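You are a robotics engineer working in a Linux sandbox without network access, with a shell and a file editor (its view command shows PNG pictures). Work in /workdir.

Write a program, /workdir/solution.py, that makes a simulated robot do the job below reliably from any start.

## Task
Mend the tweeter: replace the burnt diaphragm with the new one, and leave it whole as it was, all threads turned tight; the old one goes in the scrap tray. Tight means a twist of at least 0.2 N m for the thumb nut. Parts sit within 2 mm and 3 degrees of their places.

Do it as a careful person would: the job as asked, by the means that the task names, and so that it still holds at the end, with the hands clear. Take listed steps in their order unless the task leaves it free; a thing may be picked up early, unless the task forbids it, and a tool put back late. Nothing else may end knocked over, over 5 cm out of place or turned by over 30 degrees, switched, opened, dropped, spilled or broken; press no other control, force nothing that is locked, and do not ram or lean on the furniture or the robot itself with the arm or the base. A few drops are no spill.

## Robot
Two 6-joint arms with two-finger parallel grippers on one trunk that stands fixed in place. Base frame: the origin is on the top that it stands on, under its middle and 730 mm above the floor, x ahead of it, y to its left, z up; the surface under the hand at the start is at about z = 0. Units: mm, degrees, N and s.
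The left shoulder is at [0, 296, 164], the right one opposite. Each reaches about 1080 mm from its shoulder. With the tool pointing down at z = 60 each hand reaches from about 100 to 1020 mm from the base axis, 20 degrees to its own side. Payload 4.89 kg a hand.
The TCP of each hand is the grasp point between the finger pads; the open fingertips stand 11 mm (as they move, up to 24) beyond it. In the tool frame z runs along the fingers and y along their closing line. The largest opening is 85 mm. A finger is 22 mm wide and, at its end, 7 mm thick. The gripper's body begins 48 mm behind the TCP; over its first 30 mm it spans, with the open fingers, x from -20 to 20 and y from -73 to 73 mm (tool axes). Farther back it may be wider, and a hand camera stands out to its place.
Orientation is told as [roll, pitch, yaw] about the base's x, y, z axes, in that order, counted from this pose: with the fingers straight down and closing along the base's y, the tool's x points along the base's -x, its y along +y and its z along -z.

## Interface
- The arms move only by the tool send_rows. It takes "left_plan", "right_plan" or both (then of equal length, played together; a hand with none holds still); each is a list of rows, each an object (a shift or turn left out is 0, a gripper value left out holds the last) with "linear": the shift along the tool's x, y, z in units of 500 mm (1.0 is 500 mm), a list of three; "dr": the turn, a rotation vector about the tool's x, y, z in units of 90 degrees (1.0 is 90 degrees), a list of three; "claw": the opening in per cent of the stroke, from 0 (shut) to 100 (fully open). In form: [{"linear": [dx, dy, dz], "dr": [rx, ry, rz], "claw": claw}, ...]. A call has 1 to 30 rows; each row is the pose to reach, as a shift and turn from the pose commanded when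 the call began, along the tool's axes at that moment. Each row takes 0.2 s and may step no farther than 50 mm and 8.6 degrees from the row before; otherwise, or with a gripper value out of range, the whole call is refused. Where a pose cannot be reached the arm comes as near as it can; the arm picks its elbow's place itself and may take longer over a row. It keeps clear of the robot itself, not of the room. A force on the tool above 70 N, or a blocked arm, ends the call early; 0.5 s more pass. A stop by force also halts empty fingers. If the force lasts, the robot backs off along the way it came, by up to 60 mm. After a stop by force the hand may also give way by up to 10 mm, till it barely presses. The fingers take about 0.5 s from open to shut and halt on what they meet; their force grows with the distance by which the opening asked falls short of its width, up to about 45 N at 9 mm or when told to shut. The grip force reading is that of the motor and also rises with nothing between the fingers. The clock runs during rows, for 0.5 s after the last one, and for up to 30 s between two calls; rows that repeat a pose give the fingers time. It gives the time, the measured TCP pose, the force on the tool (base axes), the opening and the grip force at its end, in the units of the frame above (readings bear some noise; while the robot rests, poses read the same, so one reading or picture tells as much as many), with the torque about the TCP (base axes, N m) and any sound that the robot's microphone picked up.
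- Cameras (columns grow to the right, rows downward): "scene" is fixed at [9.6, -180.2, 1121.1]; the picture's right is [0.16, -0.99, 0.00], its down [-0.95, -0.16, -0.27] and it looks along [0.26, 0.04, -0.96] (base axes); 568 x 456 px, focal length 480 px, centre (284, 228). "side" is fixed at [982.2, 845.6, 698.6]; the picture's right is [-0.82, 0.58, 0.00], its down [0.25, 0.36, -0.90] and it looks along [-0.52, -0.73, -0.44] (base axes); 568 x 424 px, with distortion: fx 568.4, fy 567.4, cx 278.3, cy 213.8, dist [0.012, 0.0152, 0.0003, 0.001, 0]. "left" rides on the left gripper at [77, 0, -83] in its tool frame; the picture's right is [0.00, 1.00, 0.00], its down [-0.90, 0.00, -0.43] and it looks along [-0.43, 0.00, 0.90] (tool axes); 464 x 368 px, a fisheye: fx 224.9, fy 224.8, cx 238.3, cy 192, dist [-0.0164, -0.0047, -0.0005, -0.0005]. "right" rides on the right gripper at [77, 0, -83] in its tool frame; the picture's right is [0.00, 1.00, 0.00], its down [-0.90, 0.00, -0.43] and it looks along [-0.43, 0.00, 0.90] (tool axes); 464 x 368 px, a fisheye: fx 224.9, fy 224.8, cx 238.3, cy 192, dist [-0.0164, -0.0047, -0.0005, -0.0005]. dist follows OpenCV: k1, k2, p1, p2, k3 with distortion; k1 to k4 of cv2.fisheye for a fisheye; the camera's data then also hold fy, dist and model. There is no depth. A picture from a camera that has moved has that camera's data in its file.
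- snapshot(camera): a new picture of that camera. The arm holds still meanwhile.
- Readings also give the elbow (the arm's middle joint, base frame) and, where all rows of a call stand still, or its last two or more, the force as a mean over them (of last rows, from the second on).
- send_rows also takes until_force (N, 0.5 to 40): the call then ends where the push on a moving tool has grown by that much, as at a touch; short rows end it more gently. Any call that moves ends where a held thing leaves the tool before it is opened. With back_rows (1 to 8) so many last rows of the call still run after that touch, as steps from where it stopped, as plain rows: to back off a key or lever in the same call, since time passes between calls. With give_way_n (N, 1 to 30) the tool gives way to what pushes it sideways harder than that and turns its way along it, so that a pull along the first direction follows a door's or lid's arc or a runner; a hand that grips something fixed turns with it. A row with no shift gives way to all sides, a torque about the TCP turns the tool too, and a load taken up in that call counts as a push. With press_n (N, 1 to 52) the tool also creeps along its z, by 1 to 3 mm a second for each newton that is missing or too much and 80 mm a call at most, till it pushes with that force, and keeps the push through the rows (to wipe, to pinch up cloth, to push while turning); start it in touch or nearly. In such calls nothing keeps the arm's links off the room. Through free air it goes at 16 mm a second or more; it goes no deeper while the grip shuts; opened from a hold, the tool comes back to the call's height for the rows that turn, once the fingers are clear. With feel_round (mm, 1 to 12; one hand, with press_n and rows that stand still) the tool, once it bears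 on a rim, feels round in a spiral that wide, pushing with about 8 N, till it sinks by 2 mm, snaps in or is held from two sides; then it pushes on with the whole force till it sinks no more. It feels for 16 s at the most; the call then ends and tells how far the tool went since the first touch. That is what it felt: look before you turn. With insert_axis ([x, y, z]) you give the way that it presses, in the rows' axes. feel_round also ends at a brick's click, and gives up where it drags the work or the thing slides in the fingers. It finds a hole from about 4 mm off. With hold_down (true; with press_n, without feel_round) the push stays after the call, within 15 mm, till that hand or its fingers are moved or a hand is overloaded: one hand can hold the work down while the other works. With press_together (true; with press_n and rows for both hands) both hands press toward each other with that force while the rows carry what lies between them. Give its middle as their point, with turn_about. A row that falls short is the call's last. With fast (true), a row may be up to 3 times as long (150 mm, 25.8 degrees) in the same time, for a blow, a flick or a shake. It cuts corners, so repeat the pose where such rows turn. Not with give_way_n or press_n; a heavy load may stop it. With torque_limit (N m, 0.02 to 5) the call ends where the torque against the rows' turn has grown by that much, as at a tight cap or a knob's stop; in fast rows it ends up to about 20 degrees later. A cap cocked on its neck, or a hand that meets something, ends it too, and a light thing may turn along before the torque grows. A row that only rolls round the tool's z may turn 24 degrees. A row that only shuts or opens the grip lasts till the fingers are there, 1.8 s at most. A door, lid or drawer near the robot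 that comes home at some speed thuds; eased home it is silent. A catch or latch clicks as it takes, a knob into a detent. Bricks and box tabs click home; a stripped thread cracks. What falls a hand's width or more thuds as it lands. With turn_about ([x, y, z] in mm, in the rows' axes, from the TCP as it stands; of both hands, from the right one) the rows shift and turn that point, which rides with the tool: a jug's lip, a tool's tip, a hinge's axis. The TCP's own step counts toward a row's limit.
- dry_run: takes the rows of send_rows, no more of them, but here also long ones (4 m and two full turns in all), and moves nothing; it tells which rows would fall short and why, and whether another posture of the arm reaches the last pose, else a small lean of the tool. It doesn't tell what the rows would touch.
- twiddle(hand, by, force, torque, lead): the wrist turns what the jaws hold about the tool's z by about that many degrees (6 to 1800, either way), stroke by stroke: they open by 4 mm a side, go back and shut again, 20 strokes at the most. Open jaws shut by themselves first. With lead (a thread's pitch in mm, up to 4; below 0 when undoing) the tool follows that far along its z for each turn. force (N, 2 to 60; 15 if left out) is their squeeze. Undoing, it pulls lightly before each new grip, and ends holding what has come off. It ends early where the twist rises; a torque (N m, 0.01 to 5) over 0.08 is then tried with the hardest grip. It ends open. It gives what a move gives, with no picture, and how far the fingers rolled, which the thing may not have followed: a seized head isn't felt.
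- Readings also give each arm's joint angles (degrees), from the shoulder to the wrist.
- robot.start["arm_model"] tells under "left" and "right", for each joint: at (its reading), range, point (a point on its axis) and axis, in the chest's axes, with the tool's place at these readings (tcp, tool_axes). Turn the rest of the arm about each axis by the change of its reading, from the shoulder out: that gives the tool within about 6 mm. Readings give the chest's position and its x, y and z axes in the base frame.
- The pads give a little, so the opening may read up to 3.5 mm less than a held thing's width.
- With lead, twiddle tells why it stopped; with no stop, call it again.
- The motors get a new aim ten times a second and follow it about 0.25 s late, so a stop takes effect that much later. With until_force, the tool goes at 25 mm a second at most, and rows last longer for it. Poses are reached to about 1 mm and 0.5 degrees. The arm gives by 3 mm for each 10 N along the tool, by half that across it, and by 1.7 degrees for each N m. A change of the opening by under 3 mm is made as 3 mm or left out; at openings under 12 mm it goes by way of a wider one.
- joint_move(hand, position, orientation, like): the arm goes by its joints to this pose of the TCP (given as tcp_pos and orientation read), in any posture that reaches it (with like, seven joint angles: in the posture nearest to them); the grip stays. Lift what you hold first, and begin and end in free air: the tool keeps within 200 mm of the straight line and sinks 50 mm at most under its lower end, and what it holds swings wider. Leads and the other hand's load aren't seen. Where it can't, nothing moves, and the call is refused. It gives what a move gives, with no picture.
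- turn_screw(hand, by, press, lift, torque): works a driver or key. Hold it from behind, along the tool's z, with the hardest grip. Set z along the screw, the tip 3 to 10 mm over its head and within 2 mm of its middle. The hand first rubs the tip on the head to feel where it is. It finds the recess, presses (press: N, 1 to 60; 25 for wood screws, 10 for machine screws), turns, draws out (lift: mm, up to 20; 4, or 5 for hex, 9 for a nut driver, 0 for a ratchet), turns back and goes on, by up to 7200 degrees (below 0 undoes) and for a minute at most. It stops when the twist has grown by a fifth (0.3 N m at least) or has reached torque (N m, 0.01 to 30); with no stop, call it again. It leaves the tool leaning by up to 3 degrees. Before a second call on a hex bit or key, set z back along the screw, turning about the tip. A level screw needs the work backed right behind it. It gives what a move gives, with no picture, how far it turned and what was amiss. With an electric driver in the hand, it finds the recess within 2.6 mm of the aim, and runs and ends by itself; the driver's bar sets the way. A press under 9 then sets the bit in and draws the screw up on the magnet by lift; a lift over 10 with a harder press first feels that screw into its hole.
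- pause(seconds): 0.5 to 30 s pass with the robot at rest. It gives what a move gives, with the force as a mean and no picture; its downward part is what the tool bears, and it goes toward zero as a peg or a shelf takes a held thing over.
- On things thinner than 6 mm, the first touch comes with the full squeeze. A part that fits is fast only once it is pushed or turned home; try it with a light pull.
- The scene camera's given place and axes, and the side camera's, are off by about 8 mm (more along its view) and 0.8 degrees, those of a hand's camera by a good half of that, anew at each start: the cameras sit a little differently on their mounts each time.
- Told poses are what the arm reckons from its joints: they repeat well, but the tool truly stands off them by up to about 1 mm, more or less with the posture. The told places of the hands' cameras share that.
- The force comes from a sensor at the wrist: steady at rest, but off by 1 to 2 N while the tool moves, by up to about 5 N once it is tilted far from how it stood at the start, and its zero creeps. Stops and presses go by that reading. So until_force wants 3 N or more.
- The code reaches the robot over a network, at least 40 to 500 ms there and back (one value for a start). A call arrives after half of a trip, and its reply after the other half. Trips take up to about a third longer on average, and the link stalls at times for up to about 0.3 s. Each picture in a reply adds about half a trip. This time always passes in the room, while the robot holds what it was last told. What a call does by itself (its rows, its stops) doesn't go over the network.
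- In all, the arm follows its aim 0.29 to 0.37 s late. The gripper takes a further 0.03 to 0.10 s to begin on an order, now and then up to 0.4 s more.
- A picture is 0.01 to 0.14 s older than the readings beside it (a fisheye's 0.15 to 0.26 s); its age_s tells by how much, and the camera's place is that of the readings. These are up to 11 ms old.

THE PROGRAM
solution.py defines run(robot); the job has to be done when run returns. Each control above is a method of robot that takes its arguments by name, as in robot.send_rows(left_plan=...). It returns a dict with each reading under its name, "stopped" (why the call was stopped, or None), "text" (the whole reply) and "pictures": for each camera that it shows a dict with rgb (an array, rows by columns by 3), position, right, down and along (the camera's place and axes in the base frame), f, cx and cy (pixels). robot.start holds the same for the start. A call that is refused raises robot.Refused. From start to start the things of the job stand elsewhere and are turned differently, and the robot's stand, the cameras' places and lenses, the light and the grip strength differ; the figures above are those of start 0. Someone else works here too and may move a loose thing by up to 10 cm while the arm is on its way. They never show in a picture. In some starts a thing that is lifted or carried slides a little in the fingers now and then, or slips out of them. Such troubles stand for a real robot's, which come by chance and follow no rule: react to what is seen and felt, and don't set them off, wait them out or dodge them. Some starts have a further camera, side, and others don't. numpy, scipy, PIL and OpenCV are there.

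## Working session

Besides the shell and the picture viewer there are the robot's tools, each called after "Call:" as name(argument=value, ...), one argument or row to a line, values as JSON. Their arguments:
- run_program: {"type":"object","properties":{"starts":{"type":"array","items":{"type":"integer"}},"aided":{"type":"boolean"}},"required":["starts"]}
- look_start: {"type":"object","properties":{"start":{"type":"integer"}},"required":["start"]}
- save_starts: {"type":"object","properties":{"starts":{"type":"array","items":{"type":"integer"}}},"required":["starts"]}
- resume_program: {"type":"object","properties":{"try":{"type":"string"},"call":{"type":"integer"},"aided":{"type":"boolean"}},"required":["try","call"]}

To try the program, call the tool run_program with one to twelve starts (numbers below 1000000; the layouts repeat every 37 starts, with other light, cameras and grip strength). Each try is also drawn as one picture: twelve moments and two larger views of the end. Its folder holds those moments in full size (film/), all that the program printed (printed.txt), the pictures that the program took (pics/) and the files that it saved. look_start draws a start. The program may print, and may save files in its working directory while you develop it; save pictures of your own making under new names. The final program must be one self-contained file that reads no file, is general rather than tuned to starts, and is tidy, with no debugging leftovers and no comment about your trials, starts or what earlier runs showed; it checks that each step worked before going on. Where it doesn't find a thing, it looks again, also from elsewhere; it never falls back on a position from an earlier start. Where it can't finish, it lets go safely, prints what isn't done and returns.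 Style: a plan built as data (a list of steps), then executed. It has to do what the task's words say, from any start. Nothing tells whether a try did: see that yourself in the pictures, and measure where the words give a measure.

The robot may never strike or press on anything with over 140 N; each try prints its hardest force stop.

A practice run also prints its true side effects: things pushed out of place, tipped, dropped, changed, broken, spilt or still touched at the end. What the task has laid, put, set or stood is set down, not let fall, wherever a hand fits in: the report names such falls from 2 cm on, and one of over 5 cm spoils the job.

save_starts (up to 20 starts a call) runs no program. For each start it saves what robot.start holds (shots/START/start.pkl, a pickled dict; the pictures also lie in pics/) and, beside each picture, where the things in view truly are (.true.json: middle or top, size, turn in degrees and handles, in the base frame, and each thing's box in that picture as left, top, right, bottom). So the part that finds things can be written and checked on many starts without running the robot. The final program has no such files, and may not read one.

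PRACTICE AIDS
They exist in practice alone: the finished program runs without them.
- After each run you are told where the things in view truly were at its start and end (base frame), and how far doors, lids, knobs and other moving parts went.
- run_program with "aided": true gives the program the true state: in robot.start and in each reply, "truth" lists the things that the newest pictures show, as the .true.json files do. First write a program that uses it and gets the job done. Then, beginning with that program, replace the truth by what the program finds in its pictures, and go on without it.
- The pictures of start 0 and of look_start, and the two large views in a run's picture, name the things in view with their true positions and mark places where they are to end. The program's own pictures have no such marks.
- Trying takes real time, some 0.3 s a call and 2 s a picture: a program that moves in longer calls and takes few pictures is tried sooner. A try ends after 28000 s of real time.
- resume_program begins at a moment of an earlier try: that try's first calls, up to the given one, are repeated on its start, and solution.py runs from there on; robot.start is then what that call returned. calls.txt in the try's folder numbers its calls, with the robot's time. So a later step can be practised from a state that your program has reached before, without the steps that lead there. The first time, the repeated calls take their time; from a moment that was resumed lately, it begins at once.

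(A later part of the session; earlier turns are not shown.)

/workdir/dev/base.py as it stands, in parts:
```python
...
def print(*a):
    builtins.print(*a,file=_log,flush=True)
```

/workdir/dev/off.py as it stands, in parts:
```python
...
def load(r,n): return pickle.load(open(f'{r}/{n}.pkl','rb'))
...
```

```bash
cd /workdir && sed -n 386,460p runs/034_start162674/log.txt | cut -c1-280
```

```text
 357  557.3  1150      threefold 113.80
 357  557.3  1150    find brass 22.5 base 60 score 0.56 [206.25   9.22] [0.44 0.44]
 357  557.3  1150  ===== refit cover middle [205.81   8.78] studs 113.80115322535858 lead [0.07 0.07]
 357  557.3  1150  locate_tweeter()
 357  557.3  1150    locate(tweeter)
 359  558.7  1152        truth magne[207,9,45]/-96/0 diaph[207,9,59]/-97/0 ring[208,9,67]/-96/0 cover[381,-25,25]/-90/0 nut[317,-89,17]/170/0 nut[141,-120,17]/-20/0 nut[196,-136,17]/168/0 burnt[202,171,15]/-90/0 stick[-35,110,28]/163/0 key[65,290,3]/-86/0
 359  558.7  1152        find pale 36 base 0.0 score 0.97 [206.12   8.79] [0.31 0.01]
 359  558.7  1152      threefold 113.76
 360  558.7  1153  between_studs() -> -6.24 A[ 0.5 -0.5 -0.1 -0.2] P[282.5, 9.8, 170.1] O[-0.2, 0.1, 0.2] F[-0.4, 0.1, -0.4] T[-0.01, -0.05, -0.02] w70.0 gf0
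 362  561.0  1156    truth magne[207,9,45]/-96/0 diaph[207,9,59]/-97/0 ring[208,9,67]/-96/0 cover[381,-25,25]/-90/0 nut[317,-89,17]/170/0 nut[141,-120,17]/-20/0 nut[196,-136,17]/168/0 burnt[202,171,15]/-90/0
 362  561.0  1156    find light 5.6 base 0 score 0.95 [380.12 -24.11] [ 0.04 -0.06]
 363  561.0  1156  first_free(cover, gen) -> [380.12 -24.11  60.     0.     0.     0.  ] A[-0.4 -0.2  0.2 -0.2] P[457.7, -23.3, 169.8] O[-0.1, 0.1, 0.2] F[-0.8, 0.1, 0.0] T[0.0, -0.12, -0.03] w70.0 gf0
 363  561.0  1156  reach_for(cover, 0.00)
 364  562.5  1158    grip(59.00) -> None A[-0.1 -0.3  0.2 -0.2] P[457.4, -23.2, 169.8] O[-0.1, 0.1, 0.2] F[-0.41, 0.11, -0.22] T[0.01, -0.07, -0.03] w58.8 gf0
 369  569.4  1166    settle([380.12 -24.11  79.     0.     0.     0.  ]) -> None A[ 0.2  0.4 -0.1 -0.2] P[379.9, -24.5, 79.1] O[-0.1, 0.1, 0.2] F[-0.1, 0.2, -0.4] T[-0.01, -0.02, -0.01] w58.8 gf0
 370  569.4  1167      truth magne[207,9,45]/-96/0 diaph[207,9,59]/-97/0 ring[208,9,67]/-96/0 cover[381,-25,25]/-90/0 nut[317,-89,17]/170/0 nut[141,-120,17]/-20/0 nut[196,-136,17]/168/0 burnt[202,171,15]/-90/0 stick[-35,110,28]/163/0
 370  569.4  1167      find light 5.6 base 0 score 0.72 [380.09 -24.36] [-0.03 -0.25]
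 371  572.1  1171    feel(57, 3, 5) -> False A[-0.2  0.3  0.1 -0.2] P[380.3, -24.4, 56.9] O[-0.1, 0.1, 0.2] F[-0.4, -0.2, 0.1] T[0.05, -0.05, -0.01] w58.8 gf0
 372  573.2  1172  grip(36.00) -> None A[-0.2  0.3  0.  -0.2] P[380.3, -24.4, 57.0] O[-0.1, 0.0, 0.2] F[-0.21, -0.29, 0.63] T[0.13, 0.01, -0.03] w45.9 gf35
 372  573.2  1172  underside [ 0.18  0.   57.  ] upward [ 0.  0. -1.]
 372  573.2  1172    threefold 0.10
 372  573.2  1172  insert(-6.14, 48)
 372  573.2  1172    carry([206.19   8.87], -6.14)
 376  582.0  1188    feel(132.00, 5, 4) -> False A[ 0.2  0.1  0.2 -0.1] P[206.0, 8.8, 131.8] O[-0.1, 0.1, -6.0] F[-0.4, 0.4, -2.0] T[-0.04, -0.07, -0.02] w45.9 gf34
 380  587.3  1198    settle([206.19   8.87 129.     0.     0.    -6.14], [ 0.18  0.   57.  ]) -> None A[-0.1  0.1 -0.3 -0.1] P[206.5, 8.7, 129.3] O[-0.1, 0.1, -6.0] F[0.1, 0.7, -2.0] T[-0.08, 0.02, -0.01] w45.6 gf34
 381  589.7  1201      ! stopped in row 9 (right hand): the force on the tool changed by as much as was asked; the commanded pose now lies on the row's line, as far along as the tool got
 381  589.7  1201    feel(102.00, 1, 3) -> True A[-0.4 -0.2  0.  -0.1] P[206.8, 9.0, 123.6] O[-0.1, 0.1, -6.0] F[0.0, 0.0, -1.8] T[0.01, 0.0, -0.01] w45.6 gf34
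 381  589.7  1201    TROUBLE in insert the cover doesn't go in A[-0.4 -0.2  0.  -0.1] P[206.8, 9.0, 123.6] O[-0.1, 0.1, -6.0] F[0.0, 0.0, -1.8] T[0.01, 0.0, -0.01] w45.6 gf34
 381  589.7  1201  FAILED the cover doesn't go in
 381  589.7  1201  ===== tidy_up middle [206.12   8.79] studs 113.76090812450275 lead [0.07 0.07]
 381  589.7  1201  free_spot(cover) -> [380. -24.] A[-0.4 -0.2  0.  -0.1] P[206.8, 9.0, 123.6] O[-0.1, 0.1, -6.0] F[0.0, 0.0, -1.8] T[0.01, 0.0, -0.01] w45.6 gf34
 381  589.7  1201  set_down([380. -24.], 0)
 382  589.7  1202    first_free(cover, gen) -> [380.18 -24.    62.1    0.     0.     0.  ] A[-0.4 -0.2  0.  -0.1] P[206.8, 9.0, 123.6] O[-0.1, 0.1, -6.0] F[0.0, 0.0, -1.8] T[0.01, 0.0, -0.01] w45.6 gf34
 382  589.7  1202    carry([380.18 -24.  ], 0.00, 0)
 387  599.9  1220    feel(65.10, 5, 4) -> False A[-0.   0.6  0.5  0.5] P[380.2, -24.6, 64.6] O[-0.1, 0.0, -0.5] F[-0.1, 0.6, -1.5] T[-0.06, -0.01, -0.02] w45.6 gf34
 388  601.9  1224      ! stopped in row 7 (right hand): the force on the tool changed by as much as was asked; the commanded pose now lies on the row's line, as far along as the tool got
 388  601.9  1224    feel(42.10, 1.20, 3) -> True A[-0.2  0.3  0.   0.5] P[380.4, -24.3, 59.7] O[-0.1, 0.0, -0.5] F[-0.4, 0.1, -1.2] T[0.0, -0.05, -0.01] w45.6 gf34
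 389  603.0  1225    grip(58) -> None A[-0.2  0.2  0.2  0.4] P[380.4, -24.2, 59.5] O[-0.1, 0.0, -0.4] F[-0.53, -0.29, 0.06] T[0.06, -0.07, 0.0] w58.1 gf0
 390  604.8  1227    release(cover, 0) -> None A[ 0.1  0.8 -0.1  0.4] P[380.1, -24.8, 84.6] O[-0.1, 0.0, -0.4] F[-0.3, 0.2, -1.0] T[-0.01, -0.03, -0.03] w58.1 gf0
 393  607.7  1231      truth magne[207,9,45]/-96/0 diaph[207,9,59]/-97/0 ring[208,9,67]/-96/0 cover[382,-24,25]/-96/0 nut[317,-89,17]/170/0 nut[141,-120,17]/-20/0 nut[196,-136,17]/168/0 burnt[202,171,15]/-90/0
 393  607.7  1231      find light 5.6 base 0 score 0.94 [380.33 -24.15] [0.11 0.25]
 393  607.7  1231  ===== refit cover middle [206.12   8.79] studs 113.76090812450275 lead [0.07 0.07]
 393  607.7  1231  locate_tweeter()
 393  607.7  1231    locate(tweeter)
 395  609.8  1235        truth magne[207,9,45]/-96/0 diaph[207,9,59]/-97/0 ring[208,9,67]/-96/0 cover[382,-24,25]/-96/0 nut[317,-89,17]/170/0 nut[141,-120,17]/-20/0 nut[196,-136,17]/168/0 burnt[202,171,15]/-90/0 stick[-35,110,28]/163/0 key[65,290,3]/-86/0
 395  609.8  1235        find pale 36 base 0.0 score 0.97 [206.04   8.56] [-0.08 -0.23]
 395  609.8  1235      threefold 113.84
 396  609.8  1235  between_studs() -> -6.16 A[0.2 0.4 0.6 0.5] P[283.1, 8.9, 169.4] O[-0.1, 0.0, -0.5] F[0.0, 0.1, -0.2] T[0.01, 0.02, -0.02] w58.1 gf0
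 398  612.1  1239    truth magne[207,9,45]/-96/0 diaph[207,9,59]/-97/0 ring[208,9,67]/-96/0 cover[382,-24,25]/-96/0 nut[317,-89,17]/170/0 nut[141,-120,17]/-20/0 nut[196,-136,17]/168/0 burnt[202,171,15]/-90/0
 398  612.1  1239    find light 5.6 base 0 score 0.94 [380.4  -24.34] [ 0.08 -0.19]
 399  612.1  1239  first_free(cover, gen) -> [380.4  -24.34  60.     0.     0.     0.  ] A[0.1 1.2 0.1 0.4] P[457.4, -24.8, 169.9] O[-0.1, 0.1, -0.4] F[-0.4, 0.3, 0.0] T[-0.03, -0.05, -0.02] w58.1 gf0
 399  612.1  1239  reach_for(cover, 0.00)
 400  613.3  1240    grip(59.00) -> None A[0.4 1.1 0.  0.4] P[457.1, -24.7, 170.0] O[-0.1, 0.0, -0.4] F[-0.44, 0.27, -0.07] T[-0.03, -0.07, -0.02] w58.1 gf0
 404  618.9  1247    settle([380.4  -24.34  79.     0.     0.     0.  ]) -> None A[-0.2  0.4  0.2 -0.1] P[380.6, -24.7, 78.8] O[-0.1, 0.0, 0.1] F[-0.2, 0.7, -0.3] T[-0.09, -0.02, -0.03] w58.1 gf0
 405  618.9  1248      truth magne[207,9,45]/-96/0 diaph[207,9,59]/-97/0 ring[208,9,67]/-96/0 cover[429,-82,25]/-94/0 nut[317,-89,17]/170/0 nut[141,-120,17]/-20/0 nut[196,-136,17]/168/0 burnt[202,171,15]/-90/0 stick[-35,110,28]/163/0
 405  618.9  1248      find light 5.6 base 0 score 0.00 None None
 405  618.9  1248    TROUBLE in reach_for the cover has moved A[-0.2  0.4  0.2 -0.1] P[380.6, -24.7, 78.8] O[-0.1, 0.0, 0.1] F[-0.2, 0.7, -0.3] T[-0.09, -0.02, -0.03] w58.1 gf0
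 405  618.9  1248  FAILED the cover has moved
 406  620.2  1249  grip(68.10) -> None A[-0.2  0.4  0.2 -0.1] P[380.6, -24.7, 78.8] O[-0.1, 0.0, 0.1] F[-0.28, 0.54, -0.04] T[-0.03, 0.01, -0.04] w68.0 gf0
 407  622.6  1252  ===== refit cover middle [206.04   8.56] studs 113.83929000562057 lead [0.07 0.07]
 407  622.6  1252  locate_tweeter()
 407  622.6  1252    locate(tweeter)
 409  624.1  1255        truth magne[207,9,45]/-96/0 diaph[207,9,59]/-97/0 ring[208,9,67]/-96/0 cover[429,-82,25]/-94/0 nut[317,-89,17]/170/0 nut[141,-120,17]/-20/0 nut[196,-136,17]/168/0 burnt[202,171,15]/-90/0 stick[-35,110,28]/163/0 key[65,290,3]/-86/0
 409  624.1  1255        find pale 36 base 0.0 score 0.97 [206.29   8.7 ] [0.25 0.14]
 409  624.1  1255      threefold 113.81
 410  624.1  1255  between_studs() -> -6.19 A[ 0.8  0.5 -0.1 -0. ] P[282.5, 8.6, 170.1] O[-0.1, 0.0, 0.0] F[0.0, 0.6, -0.3] T[-0.07, -0.01, -0.03] w68.0 gf0
 412  626.4  1258    truth magne[207,9,45]/-96/0 diaph[207,9,59]/-97/0 ring[208,9,67]/-96/0 cover[429,-82,25]/-94/0 nut[317,-89,17]/170/0 nut[141,-120,17]/-20/0 nut[196,-136,17]/168/0 burnt[202,171,15]/-90/0
 412  626.4  1258    find light 5.6 base 0 score 0.08 None None
 412  626.4  1258  FAILED the cover isn't where it should be
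 412  626.4  1258  ===== tidy_up middle [206.29   8.7 ] studs 113.81399232475087 lead [0.07 0.07]
 412  626.4  1258  retrieve(cover)
 412  626.4  1258    search(cover)
 416  629.2  1262        truth magne[207,9,45]/-96/0 diaph[207,9,59]/-97/0 ring[208,9,67]/-96/0 cover[429,-82,25]/-94/0 nut[317,-89,17]/170/0 nut[141,-120,17]/-20/0 nut[196,-136,17]/168/0 burnt[202,171,15]/-90/0
 418  630.9  1265        truth magne[207,9,45]/-96/0 diaph[207,9,59]/-97/0 ring[208,9,67]/-96/0 cover[429,-82,25]/-94/0 nut[317,-89,17]/170/0 nut[141,-120,17]/-20/0 nut[196,-136,17]/168/0 burnt[202,171,15]/-90/0
 420  632.8  1269        truth magne[207,9,45]/-96/0 diaph[207,9,59]/-97/0 ring[208,9,67]/-96/0 cover[429,-82,25]/-94/0 nut[317,-89,17]/170/0 nut[141,-120,17]/-20/0 nut[196,-136,17]/168/0 burnt[202,171,15]/-90/0
```

```bash
cd /workdir && cp src/main.py dev/final_035.py && cmp solution.py src/main.py && python3 - <<'E'
import random,glob
used={int(r.split('start')[1].split('_')[0]) for r in glob.glob('runs/*start*')}
r=random.SystemRandom(); s=[]
while len(s)<12:
    n=r.randrange(2000,1000000)
    if n not in used: s.append(n)
print(s,[n%37 for n in s])
E
```

```text
[133428, 338478, 386792, 319229, 243591, 684021, 639783, 189812, 236189, 154233, 764113, 145019] [6, 2, 31, 30, 20, 2, 16, 2, 18, 17, 26, 16]
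```

Call:
run_program(
  starts=[133428,338478,386792,319229,243591,684021,639783,189812,236189,154233,764113,145019],
  aided=false,
)

```text
start 133428: the program ran to its end; ended at 1029 s after 668 calls; force stops 0; side effects: none; picture: runs/035_start133428/film.png
truly, at the start (base frame, mm): tweeter magnet middle [341.0, -16.0, 45.0], turned -69.0 degrees; diaphragm middle [405.0, 159.0, 15.0], turned -95.0 degrees; back cover middle [341.0, -16.0, 73.0], turned -69.0 degrees; thumb nut middle [384.0, 1.0, 96.0], turned -69.0 degrees; thumb nut middle [305.0, 13.0, 96.0], turned -69.0 degrees; thumb nut middle [334.0, -61.0, 96.0], turned -69.0 degrees; scrap top [187.0, 174.0, 4.0], turned -114.0 degrees; tweeter leaflet middle [594.0, 24.0, 133.0], turned -89.0 degrees; white spares tray middle [405.0, 159.0, 8.0], turned -95.0 degrees; duster middle [411.0, -269.0, 17.0], its own corners [[500.0, -216.0, 1.0], [453.0, -267.0, 1.0], [425.0, -354.0, 2.0], [423.0, -280.0, 47.0]], 30% lying open; scrap tray middle [187.0, 174.0, 12.0], turned -114.0 degrees
truly, at the end (base frame, mm): tweeter magnet middle [340.0, -15.0, 45.0], turned -70.0 degrees; diaphragm middle [340.0, -15.0, 59.0], turned -74.0 degrees; back cover middle [340.0, -15.0, 73.0], turned -69.0 degrees; thumb nut middle [383.0, 1.0, 96.0], turned -79.0 degrees; thumb nut middle [305.0, 14.0, 96.0], turned -173.0 degrees; thumb nut middle [332.0, -61.0, 96.0], turned -78.0 degrees; burnt diaphragm middle [188.0, 175.0, 15.0], turned -90.0 degrees; scrap top [187.0, 174.0, 4.0], turned -114.0 degrees; tweeter leaflet middle [594.0, 24.0, 133.0], turned -89.0 degrees; duster middle [411.0, -269.0, 17.0], its own corners [[500.0, -216.0, 1.0], [453.0, -267.0, 1.0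], [425.0, -354.0, 2.0], [423.0, -280.0, 47.0]], 30% lying open; white spares tray middle [405.0, 159.0, 8.0], turned -95.0 degrees; scrap tray middle [187.0, 174.0, 12.0], turned -114.0 degrees

start 338478: the program ran to its end; ended at 1186 s after 730 calls; force stops 0; side effects: none; picture: runs/035_start338478/film.png
truly, at the start (base frame, mm): tweeter magnet middle [208.0, -34.0, 45.0], turned -20.0 degrees; diaphragm middle [416.0, 185.0, 15.0], turned -89.0 degrees; back cover middle [208.0, -34.0, 73.0], turned -20.0 degrees; thumb nut middle [224.0, 9.0, 96.0], turned -20.0 degrees; thumb nut middle [163.0, -42.0, 96.0], turned -20.0 degrees; thumb nut middle [238.0, -70.0, 96.0], turned -20.0 degrees; scrap top [237.0, 197.0, 4.0], turned -72.0 degrees; tweeter leaflet middle [594.0, 30.0, 133.0], turned -90.0 degrees; duster middle [411.0, -269.0, 17.0], its own corners [[500.0, -216.0, 1.0], [453.0, -267.0, 1.0], [425.0, -354.0, 2.0], [423.0, -280.0, 47.0]], 30% lying open; white spares tray middle [416.0, 185.0, 8.0], turned -89.0 degrees
truly, at the end (base frame, mm): tweeter magnet middle [207.0, -35.0, 45.0], turned -22.0 degrees; diaphragm middle [207.0, -34.0, 59.0], turned -81.0 degrees; back cover middle [207.0, -34.0, 73.0], turned -22.0 degrees; thumb nut middle [224.0, 8.0, 96.0], turned -135.0 degrees; thumb nut middle [162.0, -41.0, 96.0], turned -133.0 degrees; thumb nut middle [236.0, -71.0, 96.0], turned -126.0 degrees; burnt diaphragm middle [237.0, 197.0, 15.0], turned -30.0 degrees; scrap top [237.0, 197.0, 4.0], turned -72.0 degrees; duster middle [411.0, -269.0, 17.0], its own corners [[500.0, -216.0, 1.0], [453.0, -267.0, 1.0], [425.0, -354.0, 2.0], [423.0, -280.0, 47.0]], 30% lying open; scrap tray middle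 [237.0, 197.0, 12.0], turned -72.0 degrees; tweeter leaflet middle [594.0, 30.0, 133.0], turned -90.0 degrees; string wax stick middle [-35.0, 110.0, 28.0], turned 163.0 degrees

start 386792: the program ran to its end; ended at 1285 s after 737 calls; force stops 0; side effects: none; picture: runs/035_start386792/film.png
truly, at the start (base frame, mm): tweeter magnet middle [147.0, -154.0, 45.0], turned -123.0 degrees; diaphragm middle [410.0, 153.0, 15.0], turned -86.0 degrees; back cover middle [147.0, -154.0, 73.0], turned -123.0 degrees; thumb nut middle [186.0, -179.0, 96.0], turned -123.0 degrees; thumb nut middle [150.0, -108.0, 96.0], turned -123.0 degrees; thumb nut middle [106.0, -175.0, 96.0], turned -123.0 degrees; scrap top [208.0, 113.0, 4.0], turned -81.0 degrees; red band t-shirt middle [268.0, -488.0, 27.0], its own corners (two of the hem, then the upper outer ends) [[188.0, -450.0, 2.0], [296.0, -590.0, 2.0], [317.0, -529.0, 25.0], [260.0, -394.0, 1.0]], the middle of its top edge [347.0, -509.0, 2.0], 21% lying open; tweeter leaflet middle [594.0, 30.0, 133.0], turned -90.0 degrees; duster middle [411.0, -269.0, 17.0], its own corners [[500.0, -216.0, 1.0], [453.0, -267.0, 1.0], [425.0, -354.0, 2.0], [423.0, -280.0, 47.0]], 30% lying open; white spares tray middle [410.0, 153.0, 8.0], turned -86.0 degrees; scrap tray middle [208.0, 113.0, 12.0], turned -81.0 degrees
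truly, at the end (base frame, mm): tweeter magnet middle [145.0, -153.0, 45.0], turned -124.0 degrees; diaphragm middle [146.0, -152.0, 59.0], turned -58.0 degrees; back cover middle [145.0, -152.0, 73.0], turned -124.0 degrees; thumb nut middle [184.0, -178.0, 96.0], turned -133.0 degrees; thumb nut middle [149.0, -107.0, 96.0], turned 129.0 degrees; thumb nut middle [104.0, -173.0, 96.0], turned 127.0 degrees; burnt diaphragm middle [208.0, 113.0, 15.0], turned -150.0 degrees; scrap top [208.0, 113.0, 4.0], turned -81.0 degrees; duster middle [411.0, -269.0, 17.0], its own corners [[500.0, -216.0, 1.0], [453.0, -267.0, 1.0], [425.0, -354.0, 2.0], [423.0, -280.0, 47.0]], 30% lying open; scrap tray middle [208.0, 113.0, 12.0], turned -81.0 degrees; red band t-shirt middle [268.0, -488.0, 27.0], its own corners (two of the hem, then the upper outer ends) [[188.0, -450.0, 2.0], [296.0, -590.0, 2.0], [317.0, -529.0, 25.0], [260.0, -394.0, 1.0]], the middle of its top edge [347.0, -509.0, 2.0], 21% lying open

start 319229: the program ran to its end; ended at 1281 s after 853 calls; force stops 0; side effects: none; picture: runs/035_start319229/film.png
truly, at the start (base frame, mm): tweeter magnet middle [286.0, -23.0, 45.0], turned -150.0 degrees; diaphragm middle [399.0, 179.0, 15.0], turned -94.0 degrees; back cover middle [286.0, -23.0, 73.0], turned -150.0 degrees; thumb nut middle [309.0, -63.0, 96.0], turned -150.0 degrees; thumb nut middle [309.0, 17.0, 96.0], turned -150.0 degrees; thumb nut middle [240.0, -23.0, 96.0], turned -150.0 degrees; scrap top [220.0, 184.0, 4.0], turned -76.0 degrees; tweeter leaflet middle [594.0, 30.0, 133.0], turned -90.0 degrees; white spares tray middle [399.0, 179.0, 8.0], turned -94.0 degrees; duster middle [411.0, -269.0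, 17.0], its own corners [[500.0, -216.0, 1.0], [453.0, -267.0, 1.0], [425.0, -354.0, 2.0], [423.0, -280.0, 47.0]], 30% lying open
truly, at the end (base frame, mm): tweeter magnet middle [285.0, -22.0, 45.0], turned -151.0 degrees; diaphragm middle [284.0, -22.0, 59.0], turned -155.0 degrees; back cover middle [284.0, -21.0, 73.0], turned -151.0 degrees; thumb nut middle [307.0, -62.0, 96.0], turned -164.0 degrees; thumb nut middle [308.0, 18.0, 96.0], turned 107.0 degrees; thumb nut middle [239.0, -21.0, 96.0], turned 100.0 degrees; burnt diaphragm middle [220.0, 184.0, 15.0], turned -150.0 degrees; scrap top [220.0, 184.0, 4.0], turned -76.0 degrees; tweeter leaflet middle [594.0, 30.0, 133.0], turned -90.0 degrees; duster middle [411.0, -269.0, 17.0], its own corners [[500.0, -216.0, 1.0], [453.0, -267.0, 1.0], [425.0, -354.0, 2.0], [423.0, -280.0, 47.0]], 30% lying open; white spares tray middle [399.0, 179.0, 8.0], turned -94.0 degrees; scrap tray middle [220.0, 184.0, 12.0], turned -76.0 degrees

start 243591: the program ran to its end; ended at 1166 s after 719 calls; force stops 0; side effects: none; picture: runs/035_start243591/film.png
truly, at the start (base frame, mm): tweeter magnet middle [159.0, -68.0, 45.0], turned -82.0 degrees; diaphragm middle [405.0, 160.0, 15.0], turned -90.0 degrees; back cover middle [159.0, -68.0, 73.0], turned -82.0 degrees; thumb nut middle [204.0, -61.0, 96.0], turned -82.0 degrees; thumb nut middle [130.0, -32.0, 96.0], turned -82.0 degrees; thumb nut middle [142.0, -111.0, 96.0], turned -82.0 degrees; scrap top [174.0, 147.0, 4.0], turned 99.0 degrees; tweeter leaflet middle [582.0, 37.0, 133.0], turned -90.0 degrees; white spares tray middle [405.0, 160.0, 8.0], turned -90.0 degrees; duster middle [411.0, -269.0, 17.0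], its own corners [[501.0, -216.0, 1.0], [453.0, -267.0, 1.0], [425.0, -354.0, 2.0], [424.0, -280.0, 47.0]], 30% lying open; red band t-shirt middle [268.0, -487.0, 27.0], its own corners (two of the hem, then the upper outer ends) [[188.0, -450.0, 2.0], [296.0, -590.0, 2.0], [317.0, -529.0, 25.0], [260.0, -394.0, 1.0]], the middle of its top edge [347.0, -508.0, 2.0], 21% lying open
truly, at the end (base frame, mm): tweeter magnet middle [158.0, -68.0, 45.0], turned -82.0 degrees; diaphragm middle [157.0, -67.0, 59.0], turned -82.0 degrees; back cover middle [158.0, -67.0, 73.0], turned -83.0 degrees; thumb nut middle [203.0, -62.0, 96.0], turned 172.0 degrees; thumb nut middle [130.0, -31.0, 96.0], turned 178.0 degrees; thumb nut middle [140.0, -110.0, 96.0], turned 167.0 degrees; burnt diaphragm middle [174.0, 148.0, 15.0], turned -90.0 degrees; scrap top [174.0, 147.0, 4.0], turned 99.0 degrees; string wax stick middle [-35.0, 110.0, 28.0], turned 163.0 degrees; scrap tray middle [174.0, 147.0, 12.0], turned 99.0 degrees; duster middle [411.0, -269.0, 17.0], its own corners [[501.0, -216.0, 1.0], [453.0, -267.0, 1.0], [425.0, -354.0, 2.0], [424.0, -280.0, 47.0]], 30% lying open

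start 684021: the program ran to its end; ended at 1321 s after 695 calls; force stops 0; side effects: none; picture: runs/035_start684021/film.png
truly, at the start (base frame, mm): tweeter magnet middle [208.0, -34.0, 45.0], turned -20.0 degrees; diaphragm middle [416.0, 185.0, 15.0], turned -89.0 degrees; back cover middle [208.0, -34.0, 73.0], turned -20.0 degrees; thumb nut middle [224.0, 9.0, 96.0], turned -20.0 degrees; thumb nut middle [163.0, -42.0, 96.0], turned -20.0 degrees; thumb nut middle [238.0, -70.0, 96.0], turned -20.0 degrees; scrap top [237.0, 197.0, 4.0], turned -72.0 degrees; duster middle [411.0, -269.0, 17.0], its own corners [[500.0, -216.0, 1.0], [453.0, -267.0, 1.0], [425.0, -354.0, 2.0], [423.0, -280.0, 47.0]], 30% lying open; tweeter leaflet middle [594.0, 30.0, 133.0], turned -90.0 degrees; white spares tray middle [416.0, 185.0, 8.0], turned -89.0 degrees
truly, at the end (base frame, mm): tweeter magnet middle [208.0, -36.0, 45.0], turned -21.0 degrees; diaphragm middle [208.0, -35.0, 59.0], turned -80.0 degrees; back cover middle [208.0, -36.0, 73.0], turned -21.0 degrees; thumb nut middle [225.0, 8.0, 96.0], turned -135.0 degrees; thumb nut middle [163.0, -43.0, 96.0], turned -140.0 degrees; thumb nut middle [238.0, -71.0, 96.0], turned -119.0 degrees; burnt diaphragm middle [237.0, 198.0, 15.0], turned -30.0 degrees; scrap top [237.0, 197.0, 4.0], turned -72.0 degrees; duster middle [411.0, -269.0, 17.0], its own corners [[500.0, -216.0, 1.0], [453.0, -267.0, 1.0], [425.0, -354.0, 2.0], [423.0, -280.0, 47.0]], 30% lying open; scrap tray middle [237.0, 197.0, 12.0], turned -72.0 degrees; tweeter leaflet middle [594.0, 30.0, 133.0], turned -90.0 degrees; string wax stick middle [-35.0, 110.0, 28.0], turned 163.0 degrees

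start 639783: the program ran to its end; ended at 1349 s after 707 calls; force stops 0; side effects: none; picture: runs/035_start639783/film.png
truly, at the start (base frame, mm): tweeter magnet middle [160.0, -12.0, 45.0], turned -91.0 degrees; diaphragm middle [401.0, 152.0, 15.0], turned -96.0 degrees; back cover middle [160.0, -12.0, 73.0], turned -91.0 degrees; thumb nut middle [206.0, -13.0, 96.0], turned -91.0 degrees; thumb nut middle [138.0, 28.0, 96.0], turned -91.0 degrees; thumb nut middle [136.0, -51.0, 96.0], turned -91.0 degrees; scrap top [209.0, 208.0, 4.0], turned -79.0 degrees; duster middle [411.0, -269.0, 17.0], its own corners [[500.0, -216.0, 1.0], [453.0, -267.0, 1.0], [425.0, -354.0, 2.0], [423.0, -280.0, 47.0]], 30% lying open; tweeter leaflet middle [593.0, 34.0, 133.0], turned -91.0 degrees; white spares tray middle [401.0, 152.0, 8.0], turned -96.0 degrees
truly, at the end (base frame, mm): tweeter magnet middle [159.0, -12.0, 45.0], turned -92.0 degrees; diaphragm middle [159.0, -11.0, 59.0], turned -98.0 degrees; back cover middle [159.0, -11.0, 73.0], turned -92.0 degrees; thumb nut middle [205.0, -13.0, 96.0], turned 153.0 degrees; thumb nut middle [138.0, 29.0, 96.0], turned -74.0 degrees; thumb nut middle [135.0, -50.0, 96.0], turned -28.0 degrees; burnt diaphragm middle [209.0, 209.0, 15.0], turned -90.0 degrees; scrap top [209.0, 208.0, 4.0], turned -79.0 degrees; scrap tray middle [209.0, 208.0, 12.0], turned -79.0 degrees; string wax stick middle [-35.0, 110.0, 28.0], turned 163.0 degrees; white spares tray middle [401.0, 152.0, 8.0], turned -96.0 degrees

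start 189812: the program ran to its end; ended at 905 s after 643 calls; force stops 0; side effects: none; picture: runs/035_start189812/film.png
truly, at the start (base frame, mm): tweeter magnet middle [208.0, -34.0, 45.0], turned -20.0 degrees; diaphragm middle [416.0, 185.0, 15.0], turned -89.0 degrees; back cover middle [208.0, -34.0, 73.0], turned -20.0 degrees; thumb nut middle [224.0, 9.0, 96.0], turned -20.0 degrees; thumb nut middle [163.0, -42.0, 96.0], turned -20.0 degrees; thumb nut middle [238.0, -70.0, 96.0], turned -20.0 degrees; scrap top [237.0, 197.0, 4.0], turned -72.0 degrees; tweeter leaflet middle [594.0, 30.0, 133.0], turned -90.0 degrees; duster middle [411.0, -269.0, 17.0], its own corners [[500.0, -216.0, 1.0], [453.0, -267.0, 1.0], [425.0, -354.0, 2.0], [423.0, -280.0, 47.0]], 30% lying open; white spares tray middle [416.0, 185.0, 8.0], turned -89.0 degrees; scrap tray middle [237.0, 197.0, 12.0], turned -72.0 degrees
truly, at the end (base frame, mm): tweeter magnet middle [208.0, -34.0, 45.0], turned -20.0 degrees; diaphragm middle [208.0, -34.0, 59.0], turned -80.0 degrees; back cover middle [208.0, -34.0, 73.0], turned -20.0 degrees; thumb nut middle [224.0, 9.0, 96.0], turned -130.0 degrees; thumb nut middle [107.0, -145.0, 17.0], turned -122.0 degrees; thumb nut middle [284.0, -156.0, 17.0], turned -105.0 degrees; burnt diaphragm middle [238.0, 197.0, 15.0], turned -30.0 degrees; scrap top [237.0, 197.0, 4.0], turned -72.0 degrees; string wax stick middle [-35.0, 110.0, 28.0], turned 163.0 degrees; duster middle [411.0, -269.0, 17.0], its own corners [[500.0, -216.0, 1.0], [453.0, -267.0, 1.0], [425.0, -354.0, 2.0], [423.0, -280.0, 47.0]], 30% lying open; scrap tray middle [237.0, 197.0, 12.0], turned -72.0 degrees; red band t-shirt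 middle [268.0, -488.0, 27.0], its own corners (two of the hem, then the upper outer ends) [[188.0, -450.0, 2.0], [296.0, -590.0, 2.0], [317.0, -529.0, 25.0], [260.0, -394.0, 1.0]], the middle of its top edge [347.0, -509.0, 2.0], 21% lying open
Stopped: the hand didn't get to its place (None).
Not done: screw on nut 2; screw on nut 3; check that nut 1 is tight; check that nut 2 is tight; check that nut 3 is tight; take the hand away.

start 236189: the program ran to its end; ended at 1383 s after 835 calls; force stops 0; side effects: none; picture: runs/035_start236189/film.png
truly, at the start (base frame, mm): tweeter magnet middle [305.0, -84.0, 45.0], turned -150.0 degrees; diaphragm middle [404.0, 167.0, 15.0], turned -94.0 degrees; back cover middle [305.0, -84.0, 73.0], turned -150.0 degrees; thumb nut middle [328.0, -123.0, 96.0], turned -150.0 degrees; thumb nut middle [328.0, -44.0, 96.0], turned -150.0 degrees; thumb nut middle [259.0, -84.0, 96.0], turned -150.0 degrees; scrap top [187.0, 161.0, 4.0], turned -99.0 degrees; tweeter leaflet middle [592.0, 28.0, 133.0], turned -89.0 degrees; duster middle [411.0, -269.0, 17.0], its own corners [[501.0, -216.0, 1.0], [453.0, -267.0, 1.0], [425.0, -354.0, 2.0], [424.0, -280.0, 47.0]], 30% lying open; white spares tray middle [404.0, 167.0, 8.0], turned -94.0 degrees; red band t-shirt middle [268.0, -487.0, 27.0], its own corners (two of the hem, then the upper outer ends) [[188.0, -450.0, 2.0], [296.0, -590.0, 2.0], [317.0, -529.0, 25.0], [260.0, -394.0, 1.0]], the middle of its top edge [347.0, -508.0, 2.0], 21% lying open
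truly, at the end (base frame, mm): tweeter magnet middle [303.0, -83.0, 45.0], turned -150.0 degrees; diaphragm middle [303.0, -82.0, 59.0], turned -94.0 degrees; back cover middle [303.0, -82.0, 73.0], turned -150.0 degrees; thumb nut middle [326.0, -123.0, 96.0], turned -72.0 degrees; thumb nut middle [326.0, -43.0, 96.0], turned -161.0 degrees; thumb nut middle [257.0, -83.0, 96.0], turned -163.0 degrees; burnt diaphragm middle [187.0, 162.0, 15.0], turned -145.0 degrees; scrap top [187.0, 161.0, 4.0], turned -99.0 degrees; duster middle [411.0, -269.0, 17.0], its own corners [[501.0, -216.0, 1.0], [453.0, -267.0, 1.0], [425.0, -354.0, 2.0], [424.0, -280.0, 47.0]], 30% lying open; tweeter leaflet middle [592.0, 28.0, 133.0], turned -89.0 degrees; white spares tray middle [404.0, 167.0, 8.0], turned -94.0 degrees

start 154233: the program ran to its end; ended at 1232 s after 730 calls; force stops 0; side effects: none; picture: runs/035_start154233/film.png
truly, at the start (base frame, mm): tweeter magnet middle [396.0, -37.0, 45.0], turned -109.0 degrees; diaphragm middle [398.0, 162.0, 15.0], turned -87.0 degrees; back cover middle [396.0, -37.0, 73.0], turned -109.0 degrees; thumb nut middle [440.0, -52.0, 96.0], turned -109.0 degrees; thumb nut middle [387.0, 8.0, 96.0], turned -109.0 degrees; thumb nut middle [361.0, -67.0, 96.0], turned -109.0 degrees; scrap top [206.0, 169.0, 4.0], turned -68.0 degrees; tweeter leaflet middle [590.0, 43.0, 133.0], turned -90.0 degrees; white spares tray middle [398.0, 162.0, 8.0], turned -87.0 degrees; duster middle [411.0, -269.0, 17.0], its own corners [[500.0, -216.0, 1.0], [453.0, -267.0, 1.0], [425.0, -354.0, 2.0], [423.0, -280.0, 47.0]], 30% lying open; scrap tray middle [206.0, 169.0, 12.0], turned -68.0 degrees
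truly, at the end (base frame, mm): tweeter magnet middle [394.0, -36.0, 45.0], turned -111.0 degrees; diaphragm middle [395.0, -36.0, 59.0], turned -44.0 degrees; back cover middle [394.0, -35.0, 73.0], turned -111.0 degrees; thumb nut middle [437.0, -52.0, 96.0], turned -27.0 degrees; thumb nut middle [387.0, 10.0, 96.0], turned -121.0 degrees; thumb nut middle [359.0, -65.0, 96.0], turned -119.0 degrees; burnt diaphragm middle [207.0, 170.0, 15.0], turned -90.0 degrees; scrap top [206.0, 169.0, 4.0], turned -68.0 degrees; tweeter leaflet middle [590.0, 43.0, 133.0], turned -90.0 degrees; duster middle [411.0, -269.0, 17.0], its own corners [[500.0, -216.0, 1.0], [453.0, -267.0, 1.0], [425.0, -354.0, 2.0], [423.0, -280.0, 47.0]], 30% lying open; white spares tray middle [398.0, 162.0, 8.0], turned -87.0 degrees

start 764113: the program ran to its end; ended at 1293 s after 720 calls; force stops 0; side effects: none; picture: runs/035_start764113/film.png
truly, at the start (base frame, mm): tweeter magnet middle [346.0, -68.0, 45.0], turned -99.0 degrees; diaphragm middle [402.0, 174.0, 15.0], turned -92.0 degrees; back cover middle [346.0, -68.0, 73.0], turned -99.0 degrees; thumb nut middle [391.0, -75.0, 96.0], turned -99.0 degrees; thumb nut middle [329.0, -25.0, 96.0], turned -99.0 degrees; thumb nut middle [317.0, -103.0, 96.0], turned -99.0 degrees; scrap top [236.0, 188.0, 4.0], turned -78.0 degrees; duster middle [411.0, -269.0, 17.0], its own corners [[501.0, -216.0, 1.0], [453.0, -267.0, 1.0], [425.0, -354.0, 2.0], [424.0, -280.0, 47.0]], 30% lying open; tweeter leaflet middle [592.0, 17.0, 133.0], turned -90.0 degrees; white spares tray middle [402.0, 174.0, 8.0], turned -92.0 degrees; red band t-shirt middle [268.0, -487.0, 27.0], its own corners (two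 of the hem, then the upper outer ends) [[188.0, -450.0, 2.0], [296.0, -590.0, 2.0], [317.0, -529.0, 25.0], [260.0, -394.0, 1.0]], the middle of its top edge [347.0, -508.0, 2.0], 21% lying open; scrap tray middle [236.0, 188.0, 12.0], turned -78.0 degrees
truly, at the end (base frame, mm): tweeter magnet middle [345.0, -68.0, 45.0], turned -100.0 degrees; diaphragm middle [345.0, -68.0, 59.0], turned -102.0 degrees; back cover middle [345.0, -68.0, 73.0], turned -100.0 degrees; thumb nut middle [390.0, -75.0, 96.0], turned -14.0 degrees; thumb nut middle [329.0, -24.0, 96.0], turned -114.0 degrees; thumb nut middle [316.0, -103.0, 96.0], turned 146.0 degrees; burnt diaphragm middle [236.0, 189.0, 15.0], turned -90.0 degrees; scrap top [236.0, 188.0, 4.0], turned -78.0 degrees; tweeter leaflet middle [592.0, 17.0, 133.0], turned -90.0 degrees; duster middle [411.0, -269.0, 17.0], its own corners [[501.0, -216.0, 1.0], [453.0, -267.0, 1.0], [425.0, -354.0, 2.0], [424.0, -280.0, 47.0]], 30% lying open; white spares tray middle [402.0, 174.0, 8.0], turned -92.0 degrees; scrap tray middle [236.0, 188.0, 12.0], turned -78.0 degrees

start 145019: the program ran to its end; ended at 1535 s after 862 calls; force stops 0; side effects: none; picture: runs/035_start145019/film.png
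truly, at the start (base frame, mm): tweeter magnet middle [160.0, -12.0, 45.0], turned -91.0 degrees; diaphragm middle [401.0, 152.0, 15.0], turned -96.0 degrees; back cover middle [160.0, -12.0, 73.0], turned -91.0 degrees; thumb nut middle [206.0, -13.0, 96.0], turned -91.0 degrees; thumb nut middle [138.0, 28.0, 96.0], turned -91.0 degrees; thumb nut middle [136.0, -51.0, 96.0], turned -91.0 degrees; scrap top [209.0, 209.0, 4.0], turned -79.0 degrees; tweeter leaflet middle [593.0, 34.0, 133.0], turned -91.0 degrees; duster middle [411.0, -269.0, 17.0], its own corners [[501.0, -216.0, 1.0], [453.0, -267.0, 1.0], [425.0, -354.0, 2.0], [424.0, -280.0, 47.0]], 30% lying open; white spares tray middle [401.0, 152.0, 8.0], turned -96.0 degrees
truly, at the end (base frame, mm): tweeter magnet middle [158.0, -11.0, 45.0], turned -93.0 degrees; diaphragm middle [159.0, -11.0, 59.0], turned -99.0 degrees; back cover middle [158.0, -11.0, 73.0], turned -93.0 degrees; thumb nut middle [204.0, -14.0, 96.0], turned 153.0 degrees; thumb nut middle [137.0, 30.0, 96.0], turned -71.0 degrees; thumb nut middle [133.0, -50.0, 96.0], turned -28.0 degrees; burnt diaphragm middle [209.0, 209.0, 15.0], turned -90.0 degrees; scrap top [209.0, 209.0, 4.0], turned -79.0 degrees; scrap tray middle [209.0, 209.0, 12.0], turned -79.0 degrees; string wax stick middle [-35.0, 110.0, 28.0], turned 163.0 degrees; white spares tray middle [401.0, 152.0, 8.0], turned -96.0 degrees
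```

```bash
cd /workdir && md5sum solution.py && ls runs/035_start189812 && tail -45 runs/035_start189812/calls.txt | cut -c1-220
```

```text
5722321b1e6c543ccb0ef1d23066136b  solution.py
calls.txt
film
film.png
pics
printed.txt
solution.py
599 853.3 s snapshot
600 854.8 s send_rows
601 854.9 s snapshot
602 856.6 s send_rows
603 856.7 s snapshot
604 858.4 s send_rows
605 858.5 s snapshot
606 861.0 s dry_run
607 862.5 s send_rows
608 862.6 s snapshot
609 863.2 s dry_run
610 863.3 s dry_run
611 863.5 s dry_run
612 864.6 s send_rows
613 865.7 s send_rows
614 871.2 s send_rows
615 872.7 s send_rows
616 877.6 s send_rows
617 878.7 s send_rows
618 878.7 s dry_run
619 878.8 s dry_run
620 878.9 s dry_run
621 879.0 s dry_run
622 879.0 s dry_run
623 879.1 s dry_run
624 879.2 s dry_run
625 879.3 s dry_run
626 879.4 s dry_run
627 879.4 s dry_run
628 879.5 s dry_run
629 881.4 s send_rows
630 884.1 s send_rows
631 887.0 s send_rows
632 889.3 s send_rows
633 891.8 s send_rows
634 894.4 s send_rows
635 895.5 s send_rows
636 897.2 s send_rows
637 898.7 s send_rows
638 900.1 s send_rows
639 901.0 s send_rows
640 902.0 s send_rows
641 902.8 s send_rows
642 903.7 s send_rows
643 904.6 s send_rows
```

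View /workdir/runs/035_start189812/film.png

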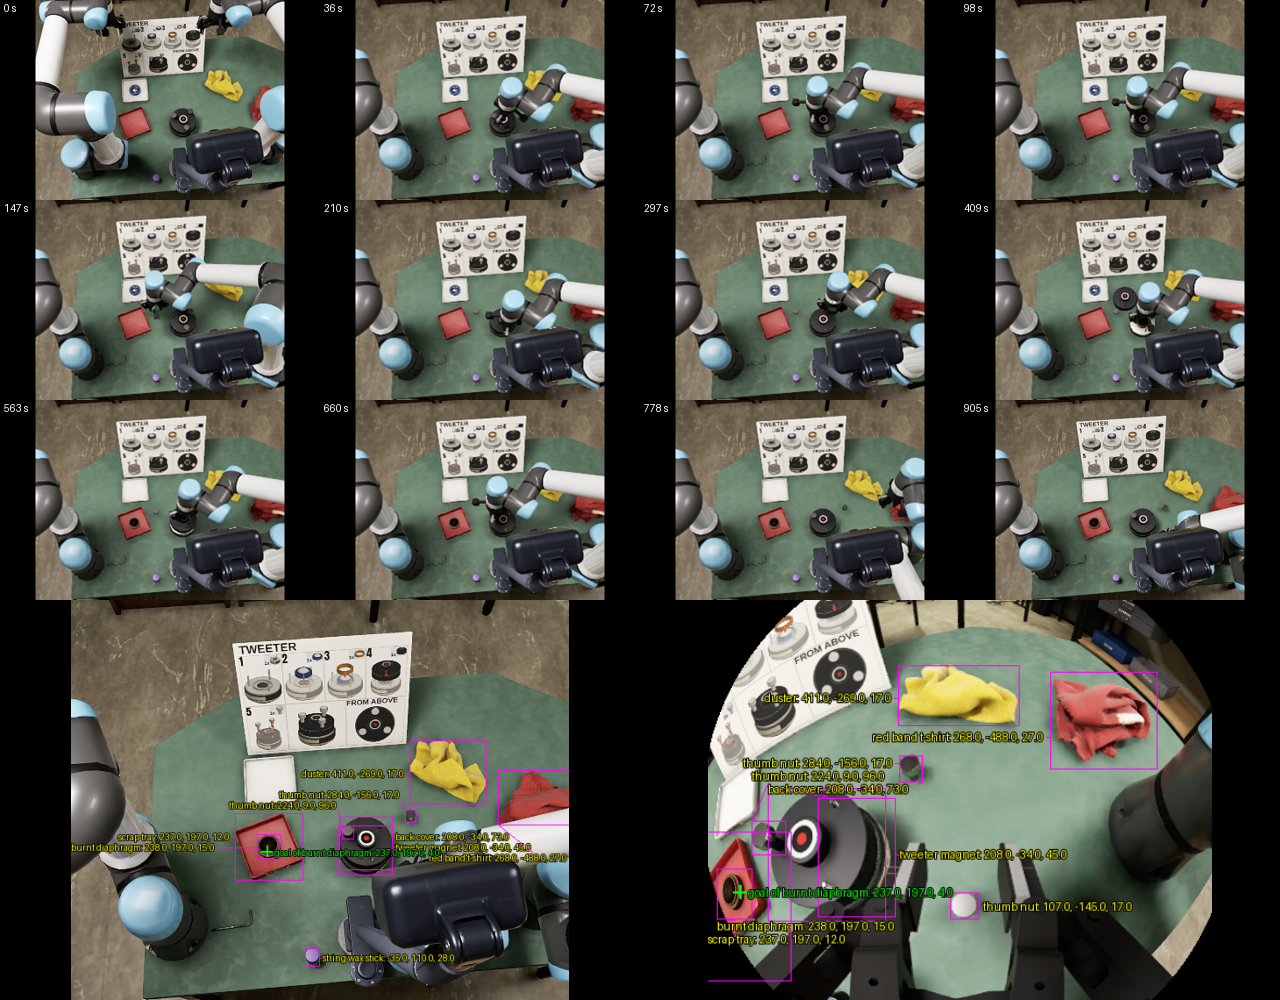

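```bash
cd /workdir && cat dev/t_seq.py; python3 - <<'E'
import glob,json,numpy as np
r='runs/035_start189812'
fs=sorted(glob.glob(r+'/pics/*_right.png'),key=lambda f:int(f.split('/')[-1].split('_')[0]))[1:]
snaps=[l.split() for l in open(r+'/calls.txt') if 'snapshot' in l]
print(len(fs),len(snaps))
for i,(f,s) in enumerate(zip(fs,snaps)):
    if float(s[1])>600:
        j=json.load(open(f[:-4]+'.json')); rt=np.array(j['right'])
        print(i,s[0],s[1],np.round(j['position']),'yaw %.0f'%(np.degrees(np.arctan2(rt[1],rt[0]))-90))
E
cat /tmp/x_probe.py
```

```text
import sys,json; sys.path.insert(0,'/workdir/dev')
from off import *
r=sys.argv[1]; a,b=int(sys.argv[2]),int(sys.argv[3])
fs=sorted(glob.glob(r+'/pics/*_right.png'),key=lambda f:int(f.split('/')[-1].split('_')[0]))[1:]
snaps=[l.split() for l in open(r+'/calls.txt') if 'snapshot' in l]
print(len(fs))
ims=[];lab=[]
for k in range(len(fs))[a:b if b else None]:
    j=json.load(open(fs[k][:-4]+'.json')); print(k,snaps[k][:2],np.round(j['position']))
    im=cv2.imread(fs[k])[:,:,::-1]
    ims.append(cv2.resize(im,None,fx=0.68,fy=0.68,interpolation=cv2.INTER_AREA)); lab.append('%d c%s t%s'%(k,snaps[k][0],snaps[k][1]))
mont(ims,4,'v/m1.png',lab)
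84 84
54 453 697.4 [202. -36. 253.] yaw -0
55 456 699.2 [ 109. -146.  254.] yaw -0
56 464 707.6 [  37. -143.  148.] yaw -0
57 474 719.9 [ 110. -147.  333.] yaw 0
58 476 721.5 [130. -66. 332.] yaw 0
59 478 723.3 [  40. -147.  333.] yaw 0
60 480 725.1 [ 130. -227.  333.] yaw 0
61 483 739.2 [  98. -214.  253.] yaw 0
62 485 740.8 [ 118. -133.  253.] yaw 0
63 487 742.6 [  28. -214.  253.] yaw 0
64 489 744.4 [ 118. -293.  253.] yaw 0
65 492 748.4 [ 103. -146.  252.] yaw 0
66 502 759.2 [  98. -213.  333.] yaw 0
67 504 760.8 [ 117. -132.  332.] yaw 0
68 506 762.6 [  28. -213.  333.] yaw 0
69 508 764.4 [ 118. -293.  333.] yaw 0
70 511 779.1 [  97. -214.  253.] yaw 0
71 513 780.7 [ 117. -133.  252.] yaw 0
72 515 782.5 [  27. -213.  253.] yaw 0
73 517 784.3 [ 118. -294.  253.] yaw 0
74 520 788.4 [ 103. -146.  253.] yaw 0
75 590 833.9 [  87. -148.  332.] yaw 0
76 592 835.5 [107. -67. 332.] yaw 0
77 594 837.3 [  17. -148.  333.] yaw 0
78 596 839.0 [ 107. -228.  333.] yaw 0
79 599 853.3 [ 102. -146.  253.] yaw 0
80 601 854.9 [121. -65. 252.] yaw 0
81 603 856.7 [  32. -146.  252.] yaw 0
82 605 858.5 [ 122. -226.  253.] yaw 0
83 608 862.6 [ 103. -147.  253.] yaw 0
def run(robot):
    s = robot.start
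    print(s.get("stopped"), s["right_tcp_pos"], s["right_orientation"], s["right_ft_force"])
    print([l for l in s["text"].split("\n") if not l.startswith(("left_", "right_", "chest", "time"))])
    for k in ("left", "right"):
        print(k, s["arm_model"][k]["point"][0] if "arm_model" in s else None)
    h = Hand.__new__(Hand); h.robot, h.side = robot, "right"
    h.aim = np.r_[s["right_tcp_pos"], s["right_orientation"]]
    for yaw in (0, -15, 15, -30, 30, 60, -60):
        print(yaw, robot.dry_run(right_plan=h.rows([pose((105, 273), 170, yaw), pose((105, 273), 22, yaw)]))["text"][:260])
```

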